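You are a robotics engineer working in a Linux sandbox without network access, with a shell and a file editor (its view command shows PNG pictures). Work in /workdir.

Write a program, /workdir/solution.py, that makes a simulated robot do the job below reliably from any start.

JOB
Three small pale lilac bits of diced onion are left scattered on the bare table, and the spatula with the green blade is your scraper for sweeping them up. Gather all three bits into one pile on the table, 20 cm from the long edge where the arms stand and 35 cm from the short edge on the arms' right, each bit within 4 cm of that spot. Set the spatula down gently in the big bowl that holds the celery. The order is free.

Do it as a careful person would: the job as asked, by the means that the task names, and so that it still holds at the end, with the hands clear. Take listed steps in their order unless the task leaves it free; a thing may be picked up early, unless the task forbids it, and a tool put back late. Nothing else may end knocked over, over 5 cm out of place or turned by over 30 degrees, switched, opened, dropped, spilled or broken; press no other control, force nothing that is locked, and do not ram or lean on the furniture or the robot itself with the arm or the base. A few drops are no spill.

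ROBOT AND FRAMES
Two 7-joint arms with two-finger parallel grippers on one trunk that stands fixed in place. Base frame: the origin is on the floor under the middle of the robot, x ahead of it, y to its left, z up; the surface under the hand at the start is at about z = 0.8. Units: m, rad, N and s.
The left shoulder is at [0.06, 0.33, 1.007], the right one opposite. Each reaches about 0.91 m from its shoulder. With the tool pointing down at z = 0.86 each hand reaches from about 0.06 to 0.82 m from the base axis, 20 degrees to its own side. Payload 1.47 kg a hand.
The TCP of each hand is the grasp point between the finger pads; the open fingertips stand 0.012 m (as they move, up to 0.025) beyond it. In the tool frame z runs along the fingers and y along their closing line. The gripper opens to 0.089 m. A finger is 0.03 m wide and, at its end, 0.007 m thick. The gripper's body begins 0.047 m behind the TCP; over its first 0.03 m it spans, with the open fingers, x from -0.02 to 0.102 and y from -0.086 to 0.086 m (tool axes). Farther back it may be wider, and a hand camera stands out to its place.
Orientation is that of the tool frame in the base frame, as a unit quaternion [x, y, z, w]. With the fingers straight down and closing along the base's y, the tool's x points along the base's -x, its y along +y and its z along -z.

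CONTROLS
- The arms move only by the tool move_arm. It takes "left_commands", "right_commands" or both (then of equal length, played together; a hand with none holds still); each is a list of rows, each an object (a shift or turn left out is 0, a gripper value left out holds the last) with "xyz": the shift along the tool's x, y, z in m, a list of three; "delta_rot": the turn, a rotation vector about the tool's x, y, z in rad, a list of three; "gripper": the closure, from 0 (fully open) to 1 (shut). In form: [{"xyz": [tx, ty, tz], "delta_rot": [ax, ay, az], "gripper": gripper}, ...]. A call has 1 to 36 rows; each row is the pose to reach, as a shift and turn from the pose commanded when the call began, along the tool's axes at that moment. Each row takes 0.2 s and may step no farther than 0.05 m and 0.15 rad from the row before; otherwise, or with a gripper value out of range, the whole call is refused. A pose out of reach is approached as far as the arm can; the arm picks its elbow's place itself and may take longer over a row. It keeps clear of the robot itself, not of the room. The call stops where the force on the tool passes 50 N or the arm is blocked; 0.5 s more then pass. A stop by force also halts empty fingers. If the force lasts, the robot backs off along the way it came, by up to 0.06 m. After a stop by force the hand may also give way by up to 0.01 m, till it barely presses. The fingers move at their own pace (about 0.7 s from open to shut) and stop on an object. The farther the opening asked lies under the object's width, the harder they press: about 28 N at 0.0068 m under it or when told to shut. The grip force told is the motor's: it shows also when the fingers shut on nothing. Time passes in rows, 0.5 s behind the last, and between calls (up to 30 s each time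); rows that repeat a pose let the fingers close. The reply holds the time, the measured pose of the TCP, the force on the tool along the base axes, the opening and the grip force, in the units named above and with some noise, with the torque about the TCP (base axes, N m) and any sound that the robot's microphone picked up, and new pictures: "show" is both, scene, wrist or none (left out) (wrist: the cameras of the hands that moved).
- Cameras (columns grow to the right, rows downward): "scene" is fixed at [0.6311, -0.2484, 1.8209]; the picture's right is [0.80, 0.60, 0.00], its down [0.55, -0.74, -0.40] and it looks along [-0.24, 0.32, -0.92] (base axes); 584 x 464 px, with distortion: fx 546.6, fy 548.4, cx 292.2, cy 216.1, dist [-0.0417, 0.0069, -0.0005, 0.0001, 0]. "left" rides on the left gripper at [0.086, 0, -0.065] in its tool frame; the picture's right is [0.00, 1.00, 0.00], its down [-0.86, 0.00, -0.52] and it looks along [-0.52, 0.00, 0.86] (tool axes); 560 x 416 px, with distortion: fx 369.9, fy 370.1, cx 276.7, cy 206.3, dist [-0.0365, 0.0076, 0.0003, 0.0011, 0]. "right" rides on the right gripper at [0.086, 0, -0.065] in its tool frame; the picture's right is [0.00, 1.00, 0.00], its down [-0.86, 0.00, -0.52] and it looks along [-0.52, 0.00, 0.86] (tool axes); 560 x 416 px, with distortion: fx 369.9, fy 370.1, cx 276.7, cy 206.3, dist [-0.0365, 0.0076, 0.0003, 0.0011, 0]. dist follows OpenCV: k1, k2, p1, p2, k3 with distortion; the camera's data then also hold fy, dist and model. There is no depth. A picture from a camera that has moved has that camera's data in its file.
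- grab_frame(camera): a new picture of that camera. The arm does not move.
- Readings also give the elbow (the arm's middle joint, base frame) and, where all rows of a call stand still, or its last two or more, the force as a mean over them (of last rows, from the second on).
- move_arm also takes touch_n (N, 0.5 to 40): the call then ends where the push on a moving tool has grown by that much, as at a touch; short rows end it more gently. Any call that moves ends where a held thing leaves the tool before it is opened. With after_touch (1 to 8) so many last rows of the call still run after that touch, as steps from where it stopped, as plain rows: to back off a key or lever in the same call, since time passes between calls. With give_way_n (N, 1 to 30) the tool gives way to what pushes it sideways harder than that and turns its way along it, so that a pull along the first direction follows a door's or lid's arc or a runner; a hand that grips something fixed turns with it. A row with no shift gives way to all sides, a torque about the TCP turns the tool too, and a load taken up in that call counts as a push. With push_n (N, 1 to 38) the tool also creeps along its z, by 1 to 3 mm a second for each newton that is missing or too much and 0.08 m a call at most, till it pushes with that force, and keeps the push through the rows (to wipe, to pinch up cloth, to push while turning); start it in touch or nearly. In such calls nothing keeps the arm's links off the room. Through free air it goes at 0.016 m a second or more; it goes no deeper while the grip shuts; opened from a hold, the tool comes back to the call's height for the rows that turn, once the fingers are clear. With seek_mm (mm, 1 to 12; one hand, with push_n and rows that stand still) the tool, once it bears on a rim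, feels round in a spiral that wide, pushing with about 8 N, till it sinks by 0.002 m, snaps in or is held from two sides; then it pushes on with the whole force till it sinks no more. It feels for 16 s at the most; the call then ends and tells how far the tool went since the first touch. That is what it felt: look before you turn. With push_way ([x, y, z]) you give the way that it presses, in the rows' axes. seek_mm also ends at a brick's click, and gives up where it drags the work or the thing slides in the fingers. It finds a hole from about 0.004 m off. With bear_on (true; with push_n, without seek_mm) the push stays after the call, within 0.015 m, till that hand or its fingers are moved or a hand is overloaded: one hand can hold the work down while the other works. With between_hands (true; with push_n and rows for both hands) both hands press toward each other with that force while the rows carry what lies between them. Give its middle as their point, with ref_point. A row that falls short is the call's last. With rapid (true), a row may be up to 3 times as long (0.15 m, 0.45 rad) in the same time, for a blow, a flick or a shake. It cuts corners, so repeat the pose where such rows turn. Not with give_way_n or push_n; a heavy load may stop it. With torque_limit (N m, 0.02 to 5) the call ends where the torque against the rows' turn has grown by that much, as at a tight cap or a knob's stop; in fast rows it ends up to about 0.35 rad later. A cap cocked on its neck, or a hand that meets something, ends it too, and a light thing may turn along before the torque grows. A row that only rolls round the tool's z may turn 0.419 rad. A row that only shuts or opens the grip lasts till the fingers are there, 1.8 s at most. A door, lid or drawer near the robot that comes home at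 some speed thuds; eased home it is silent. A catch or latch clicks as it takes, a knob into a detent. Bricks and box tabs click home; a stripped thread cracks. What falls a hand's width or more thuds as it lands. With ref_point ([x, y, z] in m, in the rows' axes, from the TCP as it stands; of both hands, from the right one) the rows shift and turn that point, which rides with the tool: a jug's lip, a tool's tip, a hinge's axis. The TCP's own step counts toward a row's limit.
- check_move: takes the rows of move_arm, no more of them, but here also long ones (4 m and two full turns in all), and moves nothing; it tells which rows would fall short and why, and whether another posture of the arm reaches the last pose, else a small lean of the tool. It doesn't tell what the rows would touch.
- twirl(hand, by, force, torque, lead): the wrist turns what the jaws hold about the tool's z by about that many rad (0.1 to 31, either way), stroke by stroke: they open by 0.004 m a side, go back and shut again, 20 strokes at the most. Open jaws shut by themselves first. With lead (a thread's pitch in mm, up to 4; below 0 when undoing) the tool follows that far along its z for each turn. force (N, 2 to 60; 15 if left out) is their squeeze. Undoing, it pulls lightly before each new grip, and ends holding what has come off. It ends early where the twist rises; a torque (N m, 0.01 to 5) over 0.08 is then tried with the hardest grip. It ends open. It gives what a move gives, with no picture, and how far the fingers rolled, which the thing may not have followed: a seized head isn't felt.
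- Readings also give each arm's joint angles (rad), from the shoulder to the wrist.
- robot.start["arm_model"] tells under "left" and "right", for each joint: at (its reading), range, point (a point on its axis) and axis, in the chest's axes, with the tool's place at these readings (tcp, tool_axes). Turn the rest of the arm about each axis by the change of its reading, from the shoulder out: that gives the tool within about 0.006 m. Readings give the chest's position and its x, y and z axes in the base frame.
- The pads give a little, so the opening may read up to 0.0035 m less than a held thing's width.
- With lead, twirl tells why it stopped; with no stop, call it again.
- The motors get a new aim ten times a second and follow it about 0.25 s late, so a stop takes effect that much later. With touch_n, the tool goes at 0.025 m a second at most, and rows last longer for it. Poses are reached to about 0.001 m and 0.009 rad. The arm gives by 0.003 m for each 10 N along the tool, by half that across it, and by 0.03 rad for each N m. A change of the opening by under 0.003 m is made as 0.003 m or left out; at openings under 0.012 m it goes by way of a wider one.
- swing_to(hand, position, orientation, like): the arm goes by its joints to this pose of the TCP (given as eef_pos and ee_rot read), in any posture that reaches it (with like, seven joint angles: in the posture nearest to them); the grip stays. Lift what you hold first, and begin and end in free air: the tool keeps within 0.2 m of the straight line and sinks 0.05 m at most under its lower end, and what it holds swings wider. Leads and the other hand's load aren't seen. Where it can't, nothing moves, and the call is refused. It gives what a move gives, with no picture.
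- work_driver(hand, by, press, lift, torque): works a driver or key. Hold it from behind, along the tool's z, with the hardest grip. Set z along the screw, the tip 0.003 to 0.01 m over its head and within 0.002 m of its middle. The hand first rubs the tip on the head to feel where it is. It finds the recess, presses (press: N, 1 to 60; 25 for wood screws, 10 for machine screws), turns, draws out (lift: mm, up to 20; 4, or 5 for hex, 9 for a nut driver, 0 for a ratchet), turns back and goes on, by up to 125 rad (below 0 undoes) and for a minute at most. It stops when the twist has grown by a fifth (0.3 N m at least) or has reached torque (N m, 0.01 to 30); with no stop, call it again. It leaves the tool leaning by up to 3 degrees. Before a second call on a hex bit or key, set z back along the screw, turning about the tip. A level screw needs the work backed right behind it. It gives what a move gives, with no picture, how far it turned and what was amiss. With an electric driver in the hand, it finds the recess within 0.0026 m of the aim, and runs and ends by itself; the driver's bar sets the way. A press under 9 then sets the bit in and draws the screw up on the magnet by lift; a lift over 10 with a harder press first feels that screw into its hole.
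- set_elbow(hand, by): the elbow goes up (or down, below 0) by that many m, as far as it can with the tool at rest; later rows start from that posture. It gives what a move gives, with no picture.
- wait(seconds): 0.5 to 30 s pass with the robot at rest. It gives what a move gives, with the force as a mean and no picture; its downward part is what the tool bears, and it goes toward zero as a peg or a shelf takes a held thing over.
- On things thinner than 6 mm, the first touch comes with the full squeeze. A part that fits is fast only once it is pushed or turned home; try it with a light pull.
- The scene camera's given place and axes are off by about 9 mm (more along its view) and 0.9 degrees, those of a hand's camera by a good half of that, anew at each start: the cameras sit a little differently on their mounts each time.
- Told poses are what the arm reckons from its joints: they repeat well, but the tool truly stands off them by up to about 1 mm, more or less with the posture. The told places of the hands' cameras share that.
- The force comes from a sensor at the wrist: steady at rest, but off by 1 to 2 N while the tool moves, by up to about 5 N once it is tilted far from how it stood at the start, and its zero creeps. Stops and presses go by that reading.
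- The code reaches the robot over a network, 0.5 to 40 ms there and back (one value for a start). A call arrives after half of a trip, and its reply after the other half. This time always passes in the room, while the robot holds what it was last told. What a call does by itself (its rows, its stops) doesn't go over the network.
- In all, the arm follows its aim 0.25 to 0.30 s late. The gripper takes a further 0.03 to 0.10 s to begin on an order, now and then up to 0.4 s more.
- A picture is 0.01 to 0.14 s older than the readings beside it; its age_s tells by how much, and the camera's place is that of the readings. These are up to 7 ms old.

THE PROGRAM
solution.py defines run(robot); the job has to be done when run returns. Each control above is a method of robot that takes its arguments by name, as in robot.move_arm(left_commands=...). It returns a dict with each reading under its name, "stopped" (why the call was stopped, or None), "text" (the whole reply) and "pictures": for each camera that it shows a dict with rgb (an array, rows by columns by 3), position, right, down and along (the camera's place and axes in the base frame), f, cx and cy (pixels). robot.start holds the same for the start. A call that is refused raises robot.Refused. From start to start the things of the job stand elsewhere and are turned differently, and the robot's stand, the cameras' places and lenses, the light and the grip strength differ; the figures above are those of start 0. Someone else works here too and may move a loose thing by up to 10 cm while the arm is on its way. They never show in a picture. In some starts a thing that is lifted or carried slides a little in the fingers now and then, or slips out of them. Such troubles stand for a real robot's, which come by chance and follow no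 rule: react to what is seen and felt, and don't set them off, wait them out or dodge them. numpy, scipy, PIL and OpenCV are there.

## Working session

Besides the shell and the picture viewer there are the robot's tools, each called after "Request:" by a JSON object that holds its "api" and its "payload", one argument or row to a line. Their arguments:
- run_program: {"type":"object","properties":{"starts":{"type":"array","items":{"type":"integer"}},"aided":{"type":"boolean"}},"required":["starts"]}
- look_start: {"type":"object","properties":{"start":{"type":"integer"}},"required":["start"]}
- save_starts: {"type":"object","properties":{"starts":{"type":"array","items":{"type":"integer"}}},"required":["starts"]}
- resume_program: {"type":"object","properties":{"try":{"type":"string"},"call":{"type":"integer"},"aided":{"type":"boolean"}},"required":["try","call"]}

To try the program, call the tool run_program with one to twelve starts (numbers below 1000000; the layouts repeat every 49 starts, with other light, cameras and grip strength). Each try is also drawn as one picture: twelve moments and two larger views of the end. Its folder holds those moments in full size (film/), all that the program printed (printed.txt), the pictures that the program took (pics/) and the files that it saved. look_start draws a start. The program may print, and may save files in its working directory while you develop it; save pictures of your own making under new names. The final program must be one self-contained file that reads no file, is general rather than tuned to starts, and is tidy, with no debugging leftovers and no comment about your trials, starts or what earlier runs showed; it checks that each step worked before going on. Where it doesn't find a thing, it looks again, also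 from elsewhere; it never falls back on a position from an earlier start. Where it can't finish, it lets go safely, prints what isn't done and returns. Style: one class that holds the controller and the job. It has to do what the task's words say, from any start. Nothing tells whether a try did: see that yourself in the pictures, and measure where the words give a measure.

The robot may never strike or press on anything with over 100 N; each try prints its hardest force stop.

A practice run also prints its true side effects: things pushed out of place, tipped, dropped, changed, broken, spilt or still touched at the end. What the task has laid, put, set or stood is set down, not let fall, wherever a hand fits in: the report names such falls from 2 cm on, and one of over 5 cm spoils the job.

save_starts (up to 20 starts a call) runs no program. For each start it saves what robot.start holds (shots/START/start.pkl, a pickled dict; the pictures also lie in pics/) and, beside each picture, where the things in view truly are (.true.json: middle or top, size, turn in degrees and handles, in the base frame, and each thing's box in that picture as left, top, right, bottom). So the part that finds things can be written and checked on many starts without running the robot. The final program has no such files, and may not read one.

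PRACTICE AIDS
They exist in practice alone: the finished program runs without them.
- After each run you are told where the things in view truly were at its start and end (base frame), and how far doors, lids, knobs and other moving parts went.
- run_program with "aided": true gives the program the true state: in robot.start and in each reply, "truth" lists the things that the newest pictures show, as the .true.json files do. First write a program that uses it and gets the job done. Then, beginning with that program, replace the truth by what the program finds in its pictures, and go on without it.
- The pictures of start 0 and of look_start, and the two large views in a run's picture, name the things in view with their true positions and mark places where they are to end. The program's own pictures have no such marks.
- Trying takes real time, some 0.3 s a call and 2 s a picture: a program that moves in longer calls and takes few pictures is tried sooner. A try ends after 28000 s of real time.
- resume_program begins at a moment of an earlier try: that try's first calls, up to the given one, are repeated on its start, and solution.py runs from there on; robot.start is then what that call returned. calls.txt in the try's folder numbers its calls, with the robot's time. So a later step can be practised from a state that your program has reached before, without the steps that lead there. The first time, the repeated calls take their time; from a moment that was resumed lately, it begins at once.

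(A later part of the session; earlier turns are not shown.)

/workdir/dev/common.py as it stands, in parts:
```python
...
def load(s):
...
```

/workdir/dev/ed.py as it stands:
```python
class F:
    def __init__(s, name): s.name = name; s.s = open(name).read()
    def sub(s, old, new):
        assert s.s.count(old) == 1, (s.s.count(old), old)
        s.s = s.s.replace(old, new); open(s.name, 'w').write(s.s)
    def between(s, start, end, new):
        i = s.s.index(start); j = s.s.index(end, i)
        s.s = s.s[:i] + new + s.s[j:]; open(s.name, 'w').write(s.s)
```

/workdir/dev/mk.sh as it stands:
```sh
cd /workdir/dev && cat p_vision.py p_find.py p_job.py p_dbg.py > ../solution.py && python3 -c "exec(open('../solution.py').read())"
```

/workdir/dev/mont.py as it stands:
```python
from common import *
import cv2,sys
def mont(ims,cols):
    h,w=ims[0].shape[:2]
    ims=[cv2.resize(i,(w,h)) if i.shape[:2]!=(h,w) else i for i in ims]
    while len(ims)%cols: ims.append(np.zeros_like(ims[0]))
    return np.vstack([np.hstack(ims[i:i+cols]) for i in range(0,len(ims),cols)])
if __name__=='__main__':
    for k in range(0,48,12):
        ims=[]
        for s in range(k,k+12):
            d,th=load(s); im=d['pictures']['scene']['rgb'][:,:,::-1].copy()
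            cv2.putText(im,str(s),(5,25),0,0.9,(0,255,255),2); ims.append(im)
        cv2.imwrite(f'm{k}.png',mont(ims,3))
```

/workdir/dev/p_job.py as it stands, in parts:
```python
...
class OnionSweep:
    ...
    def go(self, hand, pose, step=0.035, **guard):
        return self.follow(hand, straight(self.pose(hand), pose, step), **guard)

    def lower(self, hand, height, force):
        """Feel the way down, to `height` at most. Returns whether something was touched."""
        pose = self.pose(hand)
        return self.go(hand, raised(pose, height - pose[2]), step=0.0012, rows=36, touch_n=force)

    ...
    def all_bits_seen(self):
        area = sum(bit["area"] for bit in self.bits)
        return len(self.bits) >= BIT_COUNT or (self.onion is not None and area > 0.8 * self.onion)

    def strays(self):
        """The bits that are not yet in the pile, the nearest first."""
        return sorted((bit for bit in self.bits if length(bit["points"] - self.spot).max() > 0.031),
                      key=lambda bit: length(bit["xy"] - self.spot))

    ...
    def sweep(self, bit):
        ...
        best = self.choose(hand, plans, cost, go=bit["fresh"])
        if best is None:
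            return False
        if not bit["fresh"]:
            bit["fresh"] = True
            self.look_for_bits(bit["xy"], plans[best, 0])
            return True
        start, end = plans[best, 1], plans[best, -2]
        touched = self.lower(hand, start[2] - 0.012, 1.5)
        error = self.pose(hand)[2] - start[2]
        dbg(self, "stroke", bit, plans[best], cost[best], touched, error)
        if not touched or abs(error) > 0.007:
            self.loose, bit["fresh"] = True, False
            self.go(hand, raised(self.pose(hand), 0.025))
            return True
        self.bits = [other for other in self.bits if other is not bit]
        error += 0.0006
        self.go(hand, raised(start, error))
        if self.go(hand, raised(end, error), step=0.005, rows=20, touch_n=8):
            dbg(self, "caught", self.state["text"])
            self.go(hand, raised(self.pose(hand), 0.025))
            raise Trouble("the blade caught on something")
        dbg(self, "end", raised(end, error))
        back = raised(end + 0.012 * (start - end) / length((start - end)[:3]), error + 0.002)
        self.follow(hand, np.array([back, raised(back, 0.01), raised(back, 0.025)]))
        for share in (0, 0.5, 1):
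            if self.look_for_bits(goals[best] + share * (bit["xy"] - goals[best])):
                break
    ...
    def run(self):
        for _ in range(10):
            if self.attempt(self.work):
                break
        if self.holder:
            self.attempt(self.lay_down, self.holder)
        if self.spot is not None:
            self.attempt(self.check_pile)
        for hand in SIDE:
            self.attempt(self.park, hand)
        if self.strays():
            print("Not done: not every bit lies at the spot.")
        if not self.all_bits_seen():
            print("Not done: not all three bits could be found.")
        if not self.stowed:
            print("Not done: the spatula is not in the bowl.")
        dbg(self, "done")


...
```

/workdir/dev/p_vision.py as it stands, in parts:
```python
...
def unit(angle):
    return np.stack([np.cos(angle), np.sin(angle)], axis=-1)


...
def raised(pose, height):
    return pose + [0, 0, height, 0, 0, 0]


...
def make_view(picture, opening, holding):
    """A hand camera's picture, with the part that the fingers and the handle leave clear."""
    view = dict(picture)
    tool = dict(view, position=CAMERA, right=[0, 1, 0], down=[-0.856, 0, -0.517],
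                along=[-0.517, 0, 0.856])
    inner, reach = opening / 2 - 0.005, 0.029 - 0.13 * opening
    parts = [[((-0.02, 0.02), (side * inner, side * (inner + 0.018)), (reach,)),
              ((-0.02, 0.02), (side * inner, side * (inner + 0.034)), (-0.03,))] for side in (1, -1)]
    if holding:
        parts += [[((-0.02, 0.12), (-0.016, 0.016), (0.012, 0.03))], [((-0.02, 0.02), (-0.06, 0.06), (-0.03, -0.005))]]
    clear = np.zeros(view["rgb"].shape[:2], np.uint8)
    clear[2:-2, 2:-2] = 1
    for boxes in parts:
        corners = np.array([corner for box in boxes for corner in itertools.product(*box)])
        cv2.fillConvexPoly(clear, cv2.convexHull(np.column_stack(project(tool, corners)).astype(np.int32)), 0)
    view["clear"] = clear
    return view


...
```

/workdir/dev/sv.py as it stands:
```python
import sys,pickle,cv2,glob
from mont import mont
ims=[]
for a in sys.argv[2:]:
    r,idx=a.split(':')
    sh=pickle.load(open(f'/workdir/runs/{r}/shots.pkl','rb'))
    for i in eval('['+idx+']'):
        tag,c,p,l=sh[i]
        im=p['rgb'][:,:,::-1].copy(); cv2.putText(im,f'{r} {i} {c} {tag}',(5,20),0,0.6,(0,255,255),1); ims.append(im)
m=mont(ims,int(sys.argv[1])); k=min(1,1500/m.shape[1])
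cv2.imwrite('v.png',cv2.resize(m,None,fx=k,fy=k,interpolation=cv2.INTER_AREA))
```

View /workdir/dev/v.png

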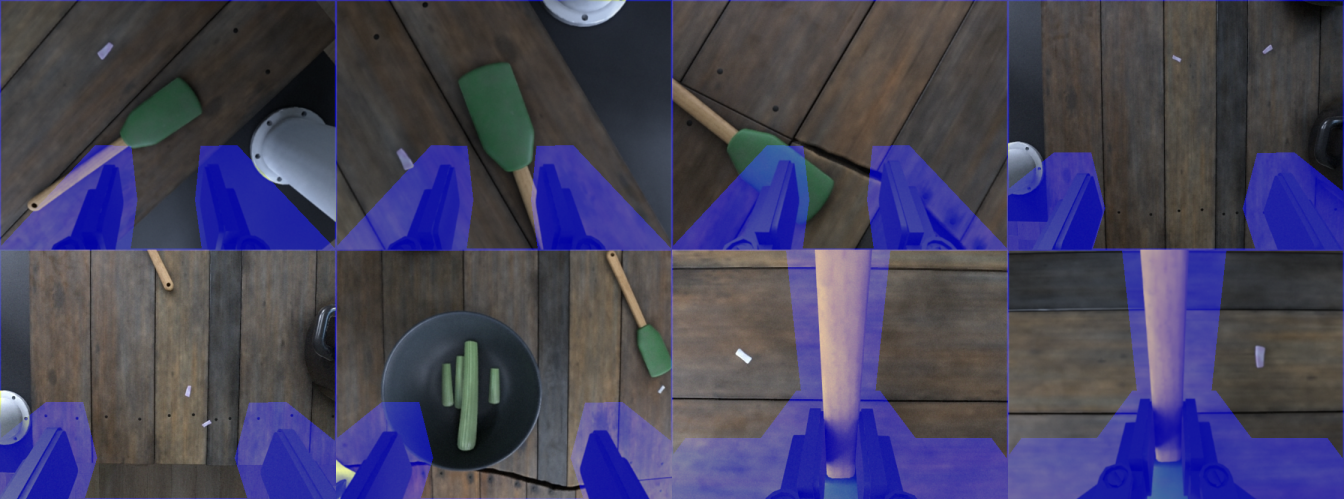

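```bash
cd /workdir/dev && python3 - <<'EOF'
from ed import F
v = F('p_vision.py')
v.sub('(inner + 0.034)', '(inner + 0.028)')
j = F('p_job.py')
j.sub('''        if self.strays():
            print("Not done: not every bit lies at the spot.")
        if not self.all_bits_seen():
            print("Not done: not all three bits could be found.")
''', '''        if self.strays() or not self.all_bits_seen():
            print("Not done: not all three bits are seen at the spot.")
''')
EOF
sh mk.sh
```

```text
(no output)
```

Request:
{"api": "run_program", "payload": {
  "starts": [86,87,88,89,90,91,92,93,94,95,96,97]
}}

```text
start 86: the program ran to its end; ended at 345 s after 234 calls; force stops 0; side effects: none; picture: runs/023_start86/film.png
truly, at the start (base frame, m): silicone spatula middle [0.343, 0.207, 0.806], turned 62.0 degrees; onion piece middle [0.377, -0.012, 0.801], turned 115.0 degrees; plank table top [0.72, 0.46, 0.8], turned -90.0 degrees; onion piece middle [0.471, -0.258, 0.801], turned -164.0 degrees; onion piece middle [0.371, -0.199, 0.802], turned 163.0 degrees; enamel bowl middle [0.721, 0.156, 0.849], turned -90.0 degrees
truly, at the end (base frame, m): silicone spatula middle [0.675, 0.185, 0.87], turned -23.0 degrees; onion piece middle [0.351, -0.105, 0.802], turned -170.0 degrees; enamel bowl middle [0.721, 0.156, 0.849], turned -90.0 degrees
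Trouble: the spatula slipped out of the fingers
ok spot [0.364, -0.106] shots 41 share 0.95 far 0.023

start 87: the program ran to its end; ended at 838 s after 584 calls; force stops 0; side effects: onion piece on the floor; picture: runs/023_start87/film.png
truly, at the start (base frame, m): silicone spatula middle [0.552, 0.27, 0.806], turned -84.0 degrees; onion piece middle [0.324, -0.163, 0.801], turned -171.0 degrees; plank table top [0.77, 0.46, 0.8], turned -90.0 degrees; onion piece middle [0.396, -0.398, 0.801], turned 126.0 degrees; onion piece middle [0.652, -0.15, 0.802], turned -173.0 degrees; enamel bowl middle [0.771, 0.155, 0.849], turned -90.0 degrees
truly, at the end (base frame, m): silicone spatula middle [0.826, 0.155, 0.872], turned -179.0 degrees; onion piece middle [0.414, -0.095, 0.801], turned 159.0 degrees; plank table top [0.77, 0.46, 0.8], turned -90.0 degrees; onion piece middle [0.415, -0.106, 0.802], turned -152.0 degrees; enamel bowl middle [0.771, 0.155, 0.849], turned -90.0 degrees
Trouble: the spatula slipped out of the fingers
Trouble: a bit is missing
Trouble: the spatula slipped out of the fingers
Trouble: a bit is missing
Not done: not all three bits are seen at the spot.
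ok spot [0.413, -0.106] shots 128 share 0.65 far 0.016

start 88: the program ran to its end; ended at 471 s after 312 calls; force stops 0; side effects: none; picture: runs/023_start88/film.png
truly, at the start (base frame, m): silicone spatula middle [0.286, 0.365, 0.806], turned 162.0 degrees; plank table top [0.72, 0.51, 0.8], turned -90.0 degrees; onion piece middle [0.227, -0.28, 0.801], turned 142.0 degrees; onion piece middle [0.576, 0.012, 0.802], turned 174.0 degrees; enamel bowl middle [0.721, 0.205, 0.849], turned -90.0 degrees
truly, at the end (base frame, m): silicone spatula middle [0.775, 0.219, 0.872], turned -165.0 degrees; plank table top [0.72, 0.51, 0.8], turned -90.0 degrees; onion piece middle [0.365, -0.073, 0.801], turned 111.0 degrees; onion piece middle [0.361, -0.055, 0.802], turned 144.0 degrees; enamel bowl middle [0.721, 0.205, 0.849], turned -90.0 degrees
Trouble: the spatula slipped out of the fingers
ok spot [0.362, -0.056] shots 45 share 0.95 far 0.027

start 89: the program ran to its end; ended at 279 s after 176 calls; force stops 0; side effects: none; picture: runs/023_start89/film.png
truly, at the start (base frame, m): silicone spatula middle [0.373, 0.296, 0.806], turned -22.0 degrees; onion piece middle [0.545, 0.005, 0.801], turned 34.0 degrees; plank table top [0.72, 0.46, 0.8], turned -90.0 degrees; onion piece middle [0.355, -0.301, 0.801], turned -72.0 degrees; onion piece middle [0.617, -0.12, 0.802], turned 47.0 degrees; enamel bowl middle [0.721, 0.155, 0.849], turned -90.0 degrees
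truly, at the end (base frame, m): silicone spatula middle [0.684, 0.186, 0.867], turned -29.0 degrees; onion piece middle [0.356, -0.113, 0.801], turned 84.0 degrees; plank table top [0.72, 0.46, 0.8], turned -90.0 degrees; onion piece middle [0.362, -0.11, 0.801], turned -56.0 degrees; onion piece middle [0.374, -0.1, 0.802], turned 62.0 degrees; enamel bowl middle [0.721, 0.155, 0.849], turned -90.0 degrees
ok spot [0.362, -0.108] shots 28 share 0.89 far 0.025

start 90: the program ran to its end; ended at 218 s after 138 calls; force stops 0; side effects: none; picture: runs/023_start90/film.png
truly, at the start (base frame, m): silicone spatula middle [0.328, 0.253, 0.806], turned -146.0 degrees; onion piece middle [0.369, 0.072, 0.801], turned -123.0 degrees; plank table top [0.72, 0.41, 0.8], turned -90.0 degrees; onion piece middle [0.342, -0.434, 0.801], turned -127.0 degrees; onion piece middle [0.578, -0.053, 0.802], turned -58.0 degrees; enamel bowl middle [0.721, 0.106, 0.849], turned -90.0 degrees; celery stick middle [0.67, 0.106, 0.808], turned -92.0 degrees; celery stick middle [0.718, 0.117, 0.838], turned -92.0 degrees
truly, at the end (base frame, m): silicone spatula middle [0.681, 0.132, 0.867], turned -31.0 degrees; plank table top [0.72, 0.41, 0.8], turned -90.0 degrees; onion piece middle [0.362, -0.154, 0.802], turned -108.0 degrees; enamel bowl middle [0.721, 0.106, 0.849], turned -90.0 degrees; wooden spoon middle [0.3, 0.9, 0.808], turned -90.0 degrees
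ok spot [0.362, -0.156] shots 23 share 0.89 far 0.024

start 91: the program ran to its end; ended at 251 s after 166 calls; force stops 0; side effects: none; picture: runs/023_start91/film.png
truly, at the start (base frame, m): silicone spatula middle [0.416, 0.334, 0.806], turned 156.0 degrees; onion piece middle [0.249, -0.111, 0.801], turned 149.0 degrees; plank table top [0.72, 0.41, 0.8], turned -90.0 degrees; onion piece middle [0.286, -0.326, 0.801], turned 119.0 degrees; onion piece middle [0.374, -0.3, 0.802], turned -78.0 degrees; enamel bowl middle [0.721, 0.105, 0.849], turned -90.0 degrees; celery stick middle [0.67, 0.105, 0.808], turned -92.0 degrees
truly, at the end (base frame, m): silicone spatula middle [0.773, 0.095, 0.872], turned 173.0 degrees; plank table top [0.72, 0.41, 0.8], turned -90.0 degrees; onion piece middle [0.368, -0.157, 0.802], turned -71.0 degrees; enamel bowl middle [0.721, 0.105, 0.849], turned -90.0 degrees; wooden spoon middle [0.3, 0.9, 0.808], turned -90.0 degrees
ok spot [0.364, -0.157] shots 27 share 0.90 far 0.023

start 92: the program ran to its end; ended at 287 s after 185 calls; force stops 0; side effects: none; picture: runs/023_start92/film.png
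truly, at the start (base frame, m): silicone spatula middle [0.369, 0.278, 0.806], turned 175.0 degrees; onion piece middle [0.278, 0.179, 0.801], turned -61.0 degrees; plank table top [0.72, 0.46, 0.8], turned -90.0 degrees; onion piece middle [0.572, -0.164, 0.801], turned 0.0 degrees; onion piece middle [0.44, -0.306, 0.802], turned -107.0 degrees; enamel bowl middle [0.721, 0.155, 0.849], turned -90.0 degrees
truly, at the end (base frame, m): silicone spatula middle [0.761, 0.122, 0.87], turned 156.0 degrees; onion piece middle [0.369, -0.104, 0.801], turned -73.0 degrees; onion piece middle [0.367, -0.114, 0.801], turned -10.0 degrees; onion piece middle [0.348, -0.117, 0.802], turned -115.0 degrees; enamel bowl middle [0.721, 0.155, 0.849], turned -90.0 degrees
Trouble: the spatula slipped out of the fingers
ok spot [0.362, -0.106] shots 34 share 0.94 far 0.029

start 93: the program ran to its end; ended at 366 s after 243 calls; force stops 0; side effects: none; picture: runs/023_start93/film.png
truly, at the start (base frame, m): silicone spatula middle [0.336, 0.165, 0.806], turned 179.0 degrees; onion piece middle [0.33, 0.242, 0.801], turned 125.0 degrees; plank table top [0.72, 0.46, 0.8], turned -90.0 degrees; onion piece middle [0.601, -0.313, 0.801], turned 154.0 degrees; onion piece middle [0.44, -0.031, 0.802], turned 177.0 degrees; enamel bowl middle [0.721, 0.155, 0.849], turned -90.0 degrees
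truly, at the end (base frame, m): silicone spatula middle [0.762, 0.124, 0.869], turned 157.0 degrees; onion piece middle [0.369, -0.102, 0.801], turned 169.0 degrees; plank table top [0.72, 0.46, 0.8], turned -90.0 degrees; onion piece middle [0.374, -0.113, 0.802], turned -171.0 degrees; enamel bowl middle [0.721, 0.155, 0.849], turned -90.0 degrees
Trouble: the spatula slipped out of the fingers
ok spot [0.364, -0.106] shots 41 share 0.97 far 0.027

start 94: the program ran to its end; ended at 214 s after 137 calls; force stops 0; side effects: none; picture: runs/023_start94/film.png
truly, at the start (base frame, m): silicone spatula middle [0.419, 0.238, 0.806], turned 167.0 degrees; onion piece middle [0.588, 0.039, 0.801], turned -125.0 degrees; plank table top [0.77, 0.46, 0.8], turned -90.0 degrees; onion piece middle [0.626, -0.127, 0.801], turned 40.0 degrees; onion piece middle [0.478, -0.059, 0.802], turned 2.0 degrees; enamel bowl middle [0.771, 0.155, 0.849], turned -90.0 degrees
truly, at the end (base frame, m): silicone spatula middle [0.816, 0.143, 0.868], turned 175.0 degrees; onion piece middle [0.423, -0.103, 0.801], turned -63.0 degrees; onion piece middle [0.41, -0.119, 0.801], turned 33.0 degrees; onion piece middle [0.417, -0.108, 0.802], turned -12.0 degrees; enamel bowl middle [0.771, 0.155, 0.849], turned -90.0 degrees
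ok spot [0.413, -0.108] shots 23 share 0.89 far 0.020

start 95: the program ran to its end; ended at 367 s after 229 calls; force stops 0; side effects: none; picture: runs/023_start95/film.png
truly, at the start (base frame, m): silicone spatula middle [0.298, 0.228, 0.806], turned 88.0 degrees; onion piece middle [0.273, -0.1, 0.801], turned -115.0 degrees; plank table top [0.77, 0.51, 0.8], turned -90.0 degrees; onion piece middle [0.351, -0.256, 0.801], turned 148.0 degrees; onion piece middle [0.67, -0.245, 0.802], turned -171.0 degrees; enamel bowl middle [0.771, 0.205, 0.849], turned -90.0 degrees
truly, at the end (base frame, m): silicone spatula middle [0.822, 0.195, 0.871], turned 175.0 degrees; plank table top [0.77, 0.51, 0.8], turned -90.0 degrees; onion piece middle [0.414, -0.06, 0.802], turned -174.0 degrees; enamel bowl middle [0.771, 0.205, 0.849], turned -90.0 degrees
Trouble: the spatula slipped out of the fingers
ok spot [0.415, -0.057] shots 37 share 0.88 far 0.029

start 96: the program ran to its end; ended at 414 s after 280 calls; force stops 0; side effects: none; picture: runs/023_start96/film.png
truly, at the start (base frame, m): silicone spatula middle [0.295, 0.097, 0.806], turned 129.0 degrees; onion piece middle [0.5, 0.01, 0.801], turned 109.0 degrees; plank table top [0.77, 0.46, 0.8], turned -90.0 degrees; onion piece middle [0.529, -0.343, 0.801], turned -120.0 degrees; onion piece middle [0.537, -0.044, 0.802], turned 54.0 degrees; enamel bowl middle [0.771, 0.155, 0.849], turned -90.0 degrees
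truly, at the end (base frame, m): silicone spatula middle [0.825, 0.153, 0.872], turned -180.0 degrees; plank table top [0.77, 0.46, 0.8], turned -90.0 degrees; onion piece middle [0.414, -0.117, 0.801], turned -130.0 degrees; onion piece middle [0.403, -0.113, 0.802], turned 68.0 degrees; enamel bowl middle [0.771, 0.155, 0.849], turned -90.0 degrees
Trouble: the spatula slipped out of the fingers
Trouble: the spatula slipped out of the fingers
ok spot [0.413, -0.106] shots 50 share 0.94 far 0.021

start 97: the program ran to its end; ended at 321 s after 213 calls; force stops 0; side effects: none; picture: runs/023_start97/film.png
truly, at the start (base frame, m): silicone spatula middle [0.288, 0.085, 0.806], turned -150.0 degrees; onion piece middle [0.268, -0.174, 0.801], turned 95.0 degrees; plank table top [0.72, 0.41, 0.8], turned -90.0 degrees; onion piece middle [0.459, -0.188, 0.801], turned 4.0 degrees; onion piece middle [0.482, -0.122, 0.802], turned -73.0 degrees; enamel bowl middle [0.721, 0.105, 0.849], turned -90.0 degrees
truly, at the end (base frame, m): silicone spatula middle [0.679, 0.134, 0.868], turned -30.0 degrees; onion piece middle [0.355, -0.157, 0.801], turned -1.0 degrees; onion piece middle [0.367, -0.145, 0.802], turned -44.0 degrees; enamel bowl middle [0.721, 0.105, 0.849], turned -90.0 degrees
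ok spot [0.362, -0.157] shots 30 share 0.95 far 0.022
```

```bash
cd /workdir/dev; grep -v '    q' ../runs/023_start87/log.txt | sed -E 's/stock corner [^a-z]* bowl [^a-z]*//; s/, /,/g' | cut -c1-170 | head -24; grep -h RES ../runs/02[123]_*/log.txt | awk '{k=$3" "int($4/8)*8; n[k]++; if($8>0.02){m[k]++}} END{for(k in n) print k, n[k], m[k]+0}' | sort; grep RES ../runs/02[123]_*/log.txt | awk '$8>0.02' | cut -c9-; grep -h "RES" ../runs/02[123]_*/log.txt | wc -l
```

```text
t40 spat ([0.555,0.244],276,1.81) [([0.324,-0.163],110),([0.651,-0.15],184),([0.395,-0.398],139)]
t51 hover right None None
t60 hover left 0.133 ([0.555,0.245],276,1.31)
t71 closed 0.0165 0.133 0.02 False
t79 neck 0.0195 droop 0.0 open 0.0165
t86 stroke left [0.325,-0.162] len 0.13 rel 0 slope 42 cost 0.5 True err 0.0015
t94 end [-0.0005,0.0003,0.0] [-0.0019,-0.0041,0.0021] [0.4,-0.2,0.4]
t98 neck 0.02 droop 0.0 open 0.0165
t98 bits [([0.651,-0.15],184),([0.396,-0.397],128),([0.416,-0.102],109)]
t98 RES pull 42 len 0.13 miss 0.000 True
t98 handover
t130 hover right 0.133 ([0.39,0.012],219,1.55)
t141 closed 0.0165 0.133 0.023 False
t147 neck 0.0205 droop 0.0 open 0.0165
t154 stroke right [0.652,-0.149] len 0.25 rel 0 slope 36 cost 1.3 True err 0.0044
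t167 end [-0.0005,0.0003,-0.0004] [-0.002,-0.0042,0.0041] [0.1,0.3,-0.1]
t170 neck 0.021 droop 0.0 open 0.0165
t170 bits [([0.396,-0.397],128),([0.415,-0.102],100),([0.476,-0.122],170)]
t170 RES pull 36 len 0.25 miss 0.001 True
t177 stroke right [0.476,-0.122] len 0.08 rel 0 slope 55 cost 0.0 True err 0.0012
t182 end [0.0003,0.0002,-0.001] [-0.0004,0.0014,0.0026] [0.5,0.2,-0.2]
t185 neck 0.021 droop 0.0 open 0.0165
t185 bits [([0.396,-0.397],128),([0.411,-0.105],291)]
t185 RES pull 55 len 0.08 miss 0.000 True
pull 32 22 1
pull 40 20 0
pull 48 72 0
pull 56 18 0
push 32 2 0
push 40 12 0
push 48 20 0
push 56 1 0
push 64 1 0
push 80 1 1
021_start17/log.txt:t90 RES pull 36 len 0.10 miss 0.063 True
022_start84/log.txt:t281 RES push 80 len 0.14 miss 0.026 True
169
```

```bash
cd /workdir/dev && grep -v '    q' ../runs/023_start87/log.txt | sed -E 's/stock corner [^a-z]* bowl [^a-z]*//; s/, /,/g' | cut -c1-170 | sed -n 25,42p; python3 - <<'EOF'
import pickle,subprocess
sh=pickle.load(open('/workdir/runs/023_start87/shots.pkl','rb'))
print([(i,round(float(s[0]))) for i,s in enumerate(sh[:30])][17:])
EOF
python3 sv.py 3 023_start87:19,20,21,22,23,26
```

```text
t188 neck 0.0215 droop 0.0 open 0.0165
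t196 stroke right [0.396,-0.397] len 0.16 rel 0 slope 55 cost 0.0 True err 0.0008
t202 trouble 20 the spatula slipped out of the fingers
t236 spat ([0.405,-0.213],264,1.78) [([0.401,-0.101],65)]
t278 spat ([0.405,-0.213],264,1.78) []
t323 spat ([0.405,-0.213],264,1.78) [([0.402,-0.1],69)]
t346 hover left 0.133 ([0.406,-0.212],263,1.73)
t357 closed 0.0167 0.133 None False
t358 missed 0.0058
t363 hover left 0.133 ([0.397,-0.285],263,1.92)
  reject left [0.59,-1.31,0.18,0.78,0.58,0.0] row 3,4,5 (row 3: the arm would meet the other arm; short by 0.018 m and 0.052 rad; no clear posture reaches the last po
t366 hover left 0.133 ([0.397,-0.285],263,1.72)
t378 closed 0.0165 0.133 0.0195 False
t383 neck 0.019 droop 0.0 open 0.0165
t385 neck 0.019 droop 0.0 open 0.0165
t392 stroke left [0.397,-0.177] len 0.08 rel 0 slope 36 cost 0.7 True err 0.0048
t397 end [0.0003,0.0009,0.0] [0.0039,0.0001,-0.0071] [0.3,-0.9,0.8]
t401 neck 0.019 droop 0.0 open 0.0165
[(17, 170), (18, 185), (19, 188), (20, 206), (21, 209), (22, 212), (23, 215), (24, 217), (25, 219), (26, 228), (27, 230), (28, 233), (29, 236)]
```

View /workdir/dev/v.png

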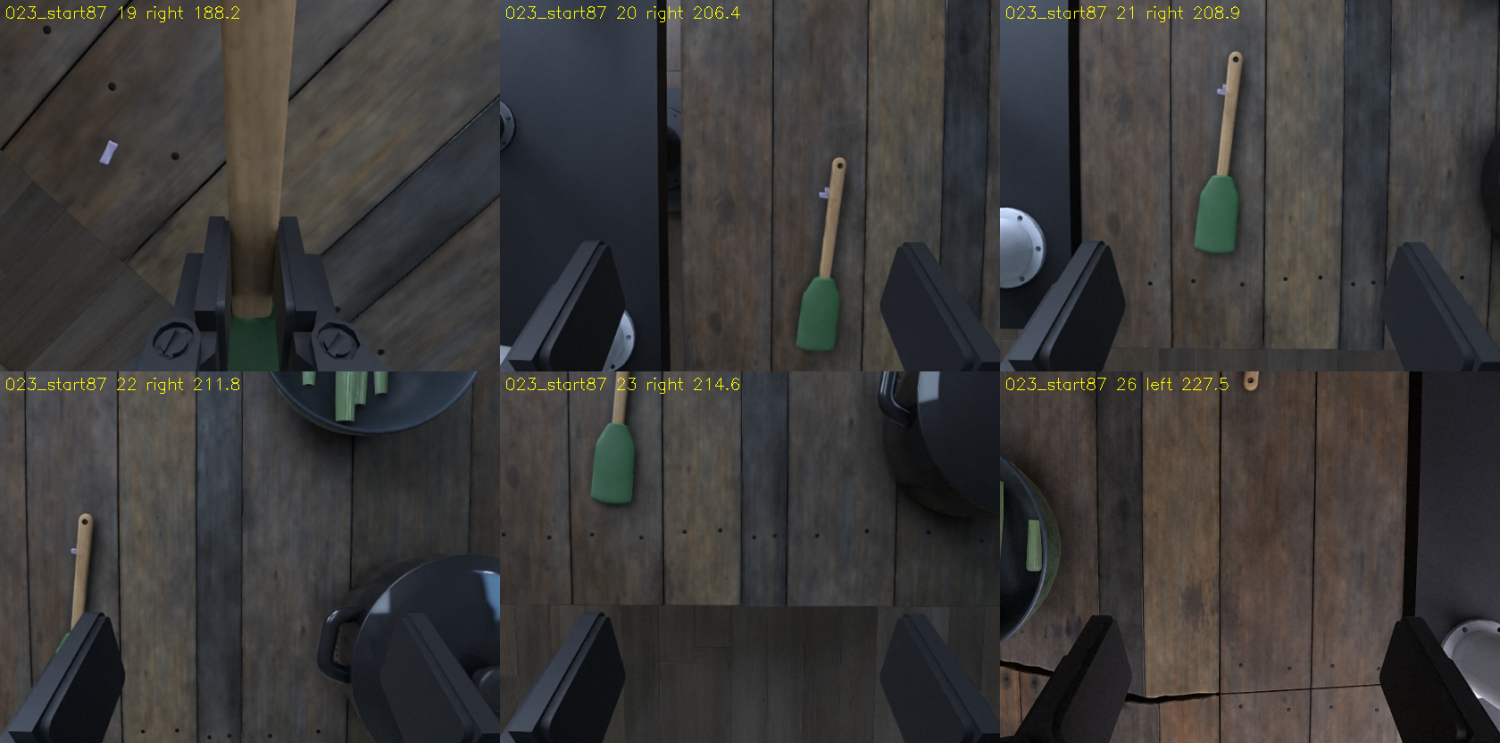

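```bash
cd /workdir/dev && cat > t15.py <<'EOF'
import glob,re,collections
n=collections.Counter()
for d in sorted(glob.glob('../runs/02[1-9]_*')):
    L=[l.strip() for l in open(d+'/log.txt') if l.startswith('t')]
    for i,l in enumerate(L):
        if 'trouble' in l and ('slipped' in l or 'left the tool' in l):
            prev=[p for p in L[:i] if p.split()[1] not in ('elbow',)][-1]; k=prev.split()[1]; n[k]+=1
            if k in ('stroke','rim','bowl','end'):
                nxt=[p for p in L[i:] if ' stock ' in p][0]
                print(d[8:],l.split()[0],'|',prev[:75],'|',re.sub(r'.*spat','',nxt).replace(', ',','))
print(n)
EOF
python3 t15.py
```

```text
021_start12 t706 | t700 stroke right [0.515, -0.362] len 0.16 rel 0 slope 55 cost 0.0 True err |  ([0.406,-0.216],277,1.91) [([0.369,-0.102],108),([0.387,-0.399],134)]
021_start29 t245 | t242 stroke right [0.354, -0.128] len 0.05 rel -180 slope 42 cost 0.8 True  |  ([0.306,-0.251],68,1.66) [([0.354,-0.127],190),([0.316,-0.155],126),([0.213,-0.307],140),([0.29,0.106],124)]
022_start73 t236 | t232 stroke left [0.44, -0.133] len 0.10 rel -180 slope 42 cost 0.8 True er |  ([0.536,-0.105],197,1.78) [([0.417,-0.14],182),([0.359,-0.163],125),([0.327,0.132],121)]
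023_start87 t202 | t196 stroke right [0.396, -0.397] len 0.16 rel 0 slope 55 cost 0.0 True err |  ([0.405,-0.213],264,1.78) [([0.401,-0.101],65)]
Counter({'closed': 12, 'RES': 5, 'stroke': 4, 'reseat': 1, 'trouble': 1})
```

```bash
cd /workdir/dev && python3 - <<'EOF'
from ed import F
j = F('p_job.py')
j.sub('''        touched = self.lower(hand, start[2] - 0.012, 1.5)
''', '''        self.go(hand, raised(start, 0.012), step=0.007)
        touched = self.lower(hand, start[2] - 0.012, 1.5)
''')
j.sub('''        if self.go(hand, raised(end, error), step=0.005, rows=20, touch_n=8):
''', '''        if (end - start)[:2] @ unit(start[3]) > 0:      # a trailing blade cannot dig in
            self.go(hand, raised(end, error), step=0.01, rows=36)
        elif self.go(hand, raised(end, error), step=0.005, rows=20, touch_n=8):
''')
EOF
sh mk.sh; sed -n '/def sweep/,/return True$/p' p_job.py | head -5
```

```text
    def sweep(self, bit):
        """One stroke with a look before and after it. Returns False if the holder cannot make one."""
        hand = self.holder
        plans, cost, goals = self.strokes(bit)
        best = self.choose(hand, plans, cost, go=bit["fresh"])
```

Request:
{"api": "run_program", "payload": {
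  "starts": [49,51,52,53,55,56,58,62,65,68,78,87]
}}

```text
start 49: the program ran to its end; ended at 248 s after 169 calls; force stops 0; side effects: none; picture: runs/024_start49/film.png
truly, at the start (base frame, m): silicone spatula middle [0.278, 0.121, 0.806], turned 173.0 degrees; onion piece middle [0.447, 0.069, 0.801], turned -105.0 degrees; plank table top [0.72, 0.46, 0.8], turned -90.0 degrees; onion piece middle [0.306, -0.307, 0.801], turned 81.0 degrees; onion piece middle [0.597, -0.152, 0.802], turned -179.0 degrees; enamel bowl middle [0.721, 0.155, 0.849], turned -90.0 degrees; celery stick middle [0.67, 0.155, 0.808], turned -92.0 degrees
truly, at the end (base frame, m): silicone spatula middle [0.681, 0.183, 0.867], turned -32.0 degrees; onion piece middle [0.364, -0.092, 0.801], turned -114.0 degrees; plank table top [0.72, 0.46, 0.8], turned -90.0 degrees; onion piece middle [0.36, -0.109, 0.801], turned 65.0 degrees; onion piece middle [0.369, -0.118, 0.802], turned -138.0 degrees; enamel bowl middle [0.721, 0.155, 0.849], turned -90.0 degrees
Trouble: the right hand did not get there: out of reach
ok spot [0.362, -0.108] shots 31 share 0.87 far 0.023

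start 51: the program ran to its end; ended at 185 s after 121 calls; force stops 0; side effects: none; picture: runs/024_start51/film.png
truly, at the start (base frame, m): silicone spatula middle [0.268, 0.31, 0.806], turned 14.0 degrees; onion piece middle [0.35, 0.113, 0.801], turned 119.0 degrees; plank table top [0.72, 0.46, 0.8], turned -90.0 degrees; onion piece middle [0.551, -0.156, 0.801], turned -21.0 degrees; onion piece middle [0.493, -0.241, 0.802], turned 149.0 degrees; enamel bowl middle [0.721, 0.155, 0.849], turned -90.0 degrees
truly, at the end (base frame, m): silicone spatula middle [0.668, 0.178, 0.871], turned -23.0 degrees; onion piece middle [0.346, -0.107, 0.802], turned 178.0 degrees; enamel bowl middle [0.721, 0.155, 0.849], turned -90.0 degrees
ok spot [0.362, -0.108] shots 21 share 0.90 far 0.026

start 52: the program ran to its end; ended at 643 s after 456 calls; force stops 0; side effects: none; picture: runs/024_start52/film.png
truly, at the start (base frame, m): silicone spatula middle [0.489, 0.392, 0.806], turned -78.0 degrees; onion piece middle [0.376, 0.09, 0.801], turned -107.0 degrees; plank table top [0.72, 0.46, 0.8], turned -90.0 degrees; onion piece middle [0.521, -0.329, 0.801], turned 31.0 degrees; onion piece middle [0.301, -0.051, 0.802], turned 150.0 degrees; enamel bowl middle [0.721, 0.155, 0.849], turned -90.0 degrees
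truly, at the end (base frame, m): silicone spatula middle [0.78, 0.162, 0.874], turned -172.0 degrees; plank table top [0.72, 0.46, 0.8], turned -90.0 degrees; onion piece middle [0.36, -0.103, 0.801], turned -171.0 degrees; onion piece middle [0.346, -0.111, 0.802], turned 172.0 degrees; enamel bowl middle [0.721, 0.155, 0.849], turned -90.0 degrees
Trouble: the spatula slipped out of the fingers
Trouble: the spatula slipped out of the fingers
ok spot [0.364, -0.106] shots 94 share 0.98 far 0.027

start 53: the program ran to its end; ended at 165 s after 118 calls; force stops 0; side effects: none; picture: runs/024_start53/film.png
truly, at the start (base frame, m): silicone spatula middle [0.37, 0.279, 0.806], turned -26.0 degrees; onion piece middle [0.48, 0.011, 0.801], turned -42.0 degrees; plank table top [0.72, 0.46, 0.8], turned -90.0 degrees; onion piece middle [0.535, -0.092, 0.801], turned 130.0 degrees; onion piece middle [0.449, -0.058, 0.802], turned 121.0 degrees; enamel bowl middle [0.721, 0.155, 0.849], turned -90.0 degrees
truly, at the end (base frame, m): silicone spatula middle [0.775, 0.16, 0.872], turned -172.0 degrees; onion piece middle [0.359, -0.098, 0.801], turned -72.0 degrees; plank table top [0.72, 0.46, 0.8], turned -90.0 degrees; onion piece middle [0.37, -0.104, 0.803], turned 115.0 degrees; onion piece middle [0.363, -0.116, 0.802], turned 155.0 degrees; enamel bowl middle [0.721, 0.155, 0.849], turned -90.0 degrees
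ok spot [0.364, -0.106] shots 21 share 0.95 far 0.018

start 55: the program ran to its end; ended at 431 s after 327 calls; force stops 0; side effects: none; picture: runs/024_start55/film.png
truly, at the start (base frame, m): silicone spatula middle [0.433, 0.168, 0.806], turned -94.0 degrees; onion piece middle [0.249, 0.262, 0.801], turned 141.0 degrees; plank table top [0.72, 0.51, 0.8], turned -90.0 degrees; onion piece middle [0.627, 0.031, 0.802], turned -151.0 degrees; enamel bowl middle [0.721, 0.205, 0.849], turned -90.0 degrees
truly, at the end (base frame, m): silicone spatula middle [0.77, 0.225, 0.872], turned -158.0 degrees; plank table top [0.72, 0.51, 0.8], turned -90.0 degrees; enamel bowl middle [0.721, 0.205, 0.849], turned -90.0 degrees
Trouble: the spatula slipped out of the fingers
Trouble: the spatula slipped out of the fingers
Trouble: the spatula slipped out of the fingers
ok spot [0.362, -0.057] shots 61 share 0.87 far 0.027

start 56: the program ran to its end; ended at 220 s after 152 calls; force stops 0; side effects: none; picture: runs/024_start56/film.png
truly, at the start (base frame, m): silicone spatula middle [0.526, 0.485, 0.806], turned 81.0 degrees; plank table top [0.72, 0.51, 0.8], turned -90.0 degrees; onion piece middle [0.545, -0.098, 0.801], turned 57.0 degrees; onion piece middle [0.392, 0.041, 0.802], turned 68.0 degrees; enamel bowl middle [0.721, 0.205, 0.849], turned -90.0 degrees
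truly, at the end (base frame, m): silicone spatula middle [0.774, 0.225, 0.873], turned -157.0 degrees; plank table top [0.72, 0.51, 0.8], turned -90.0 degrees; onion piece middle [0.359, -0.046, 0.802], turned 31.0 degrees; enamel bowl middle [0.721, 0.205, 0.849], turned -90.0 degrees
ok spot [0.362, -0.056] shots 24 share 0.87 far 0.018

start 58: the program ran to its end; ended at 186 s after 126 calls; force stops 0; side effects: none; picture: runs/024_start58/film.png
truly, at the start (base frame, m): silicone spatula middle [0.462, 0.351, 0.806], turned 9.0 degrees; onion piece middle [0.48, -0.237, 0.801], turned 141.0 degrees; plank table top [0.77, 0.41, 0.8], turned -90.0 degrees; onion piece middle [0.449, -0.333, 0.801], turned -139.0 degrees; onion piece middle [0.486, -0.024, 0.802], turned -153.0 degrees; enamel bowl middle [0.771, 0.105, 0.849], turned -90.0 degrees
truly, at the end (base frame, m): silicone spatula middle [0.821, 0.104, 0.87], turned -180.0 degrees; plank table top [0.77, 0.41, 0.8], turned -90.0 degrees; onion piece middle [0.419, -0.167, 0.801], turned 158.0 degrees; onion piece middle [0.407, -0.152, 0.802], turned -179.0 degrees; enamel bowl middle [0.771, 0.105, 0.849], turned -90.0 degrees
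ok spot [0.415, -0.157] shots 21 share 0.94 far 0.031

start 62: the program ran to its end; ended at 447 s after 319 calls; force stops 0; side effects: none; picture: runs/024_start62/film.png
truly, at the start (base frame, m): silicone spatula middle [0.518, 0.147, 0.806], turned -90.0 degrees; plank table top [0.72, 0.46, 0.8], turned -90.0 degrees; onion piece middle [0.588, -0.284, 0.801], turned 110.0 degrees; onion piece middle [0.365, -0.017, 0.802], turned 167.0 degrees; enamel bowl middle [0.721, 0.155, 0.849], turned -90.0 degrees; celery stick middle [0.67, 0.155, 0.808], turned -92.0 degrees
truly, at the end (base frame, m): silicone spatula middle [0.779, 0.155, 0.874], turned -179.0 degrees; onion piece middle [0.368, -0.105, 0.801], turned 25.0 degrees; plank table top [0.72, 0.46, 0.8], turned -90.0 degrees; onion piece middle [0.379, -0.092, 0.801], turned 56.0 degrees; onion piece middle [0.361, -0.091, 0.802], turned -133.0 degrees; enamel bowl middle [0.721, 0.155, 0.849], turned -90.0 degrees
Trouble: the spatula slipped out of the fingers
Trouble: the spatula slipped out of the fingers
Not done: not all three bits are seen at the spot.
ok spot [0.364, -0.106] shots 53 share 0.94 far 0.031

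start 65: the program ran to its end; ended at 337 s after 249 calls; force stops 0; side effects: none; picture: runs/024_start65/film.png
truly, at the start (base frame, m): silicone spatula middle [0.354, 0.385, 0.806], turned -158.0 degrees; plank table top [0.77, 0.46, 0.8], turned -90.0 degrees; onion piece middle [0.598, 0.094, 0.802], turned 94.0 degrees; enamel bowl middle [0.771, 0.155, 0.849], turned -90.0 degrees
truly, at the end (base frame, m): silicone spatula middle [0.723, 0.128, 0.87], turned 23.0 degrees; plank table top [0.77, 0.46, 0.8], turned -90.0 degrees; enamel bowl middle [0.771, 0.155, 0.849], turned -90.0 degrees
Trouble: the spatula slipped out of the fingers
ok spot [0.413, -0.106] shots 40 share 1.01 far 0.022

start 68: the program ran to its end; ended at 344 s after 239 calls; force stops 0; side effects: none; picture: runs/024_start68/film.png
truly, at the start (base frame, m): silicone spatula middle [0.41, 0.363, 0.806], turned 42.0 degrees; onion piece middle [0.496, -0.21, 0.801], turned -54.0 degrees; plank table top [0.72, 0.41, 0.8], turned -90.0 degrees; onion piece middle [0.435, -0.457, 0.801], turned -172.0 degrees; onion piece middle [0.557, -0.362, 0.802], turned 80.0 degrees; enamel bowl middle [0.721, 0.105, 0.849], turned -90.0 degrees
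truly, at the end (base frame, m): silicone spatula middle [0.777, 0.103, 0.873], turned -178.0 degrees; onion piece middle [0.354, -0.153, 0.802], turned 38.0 degrees; enamel bowl middle [0.721, 0.105, 0.849], turned -90.0 degrees; wooden spoon middle [0.3, 0.9, 0.808], turned -90.0 degrees
Trouble: the spatula slipped out of the fingers
ok spot [0.364, -0.157] shots 39 share 0.88 far 0.028

start 78: the program ran to its end; ended at 554 s after 394 calls; force stops 0; side effects: none; picture: runs/024_start78/film.png
truly, at the start (base frame, m): silicone spatula middle [0.246, 0.302, 0.806], turned 119.0 degrees; onion piece middle [0.29, 0.106, 0.801], turned 166.0 degrees; plank table top [0.72, 0.46, 0.8], turned -90.0 degrees; onion piece middle [0.213, -0.307, 0.801], turned -98.0 degrees; onion piece middle [0.531, -0.227, 0.802], turned -91.0 degrees; enamel bowl middle [0.721, 0.155, 0.849], turned -90.0 degrees; celery stick middle [0.718, 0.167, 0.838], turned -92.0 degrees
truly, at the end (base frame, m): silicone spatula middle [0.773, 0.158, 0.871], turned -172.0 degrees; onion piece middle [0.359, -0.098, 0.801], turned 161.0 degrees; plank table top [0.72, 0.46, 0.8], turned -90.0 degrees; onion piece middle [0.348, -0.108, 0.801], turned -147.0 degrees; onion piece middle [0.361, -0.12, 0.802], turned -58.0 degrees; enamel bowl middle [0.721, 0.155, 0.849], turned -90.0 degrees
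Trouble: the spatula slipped out of the fingers
Trouble: the spatula slipped out of the fingers
Trouble: the spatula slipped out of the fingers
ok spot [0.364, -0.108] shots 66 share 0.87 far 0.024

start 87: the program crashed; ended at 709 s after 544 calls; force stops 0; side effects: none; picture: runs/024_start87/film.png
truly, at the start (base frame, m): silicone spatula middle [0.552, 0.27, 0.806], turned -84.0 degrees; onion piece middle [0.324, -0.163, 0.801], turned -171.0 degrees; plank table top [0.77, 0.46, 0.8], turned -90.0 degrees; onion piece middle [0.396, -0.398, 0.801], turned 126.0 degrees; onion piece middle [0.652, -0.15, 0.802], turned -173.0 degrees; enamel bowl middle [0.771, 0.155, 0.849], turned -90.0 degrees
truly, at the end (base frame, m): silicone spatula middle [0.387, -0.239, 0.807], turned -179.0 degrees; plank table top [0.77, 0.46, 0.8], turned -90.0 degrees; onion piece middle [0.399, -0.372, 0.801], turned 130.0 degrees; onion piece middle [0.401, -0.104, 0.802], turned -133.0 degrees; enamel bowl middle [0.771, 0.155, 0.849], turned -90.0 degrees
Trouble: the spatula slipped out of the fingers
Trouble: the spatula slipped out of the fingers
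Trouble: the spatula slipped out of the fingers
Trouble: the spatula slipped out of the fingers
Trouble: the spatula slipped out of the fingers
Trouble: the left hand did not get there: out of reach
Trouble: the left hand did not get there: out of reach
Trouble: the left hand did not get there: out of reach
Trouble: the left hand did not get there: out of reach
Trouble: the left hand did not get there: out of reach
Trouble: the left hand did not get there: out of reach
Trouble: the left hand did not get there: out of reach
Not done: not all three bits are seen at the spot.
Not done: the spatula is not in the bowl.
Traceback (most recent call last):
  File "solution.py", line 1126, in run
    OnionSweep(robot).run()
    ~~~~~~~~~~~~~~~~~~~~~^^
  File "solution.py", line 1122, in run
    dbg(self, "done")
    ~~~^^^^^^^^^^^^^^
  File "solution.py", line 1195, in dbg
    if what == 'done': print('ok' if self.stowed else 'NOT STOWED', 'spot', R(self.spot), 'shots', len(_shots), 'share %.2f' % (sum(b['area'] for b in self.bits) / (self.onion or 1)), 'far %.3f' % max(length(b['points'] - self.spot).max() for b in self.bits))
                                                                                                                                                                                                     ~~~^^^^^^^^^^^^^^^^^^^^^^^^^^^^^^^^^^^^^^^^^^^^^^^^^^^^^^^^^^
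ValueError: max() iterable argument is empty
```

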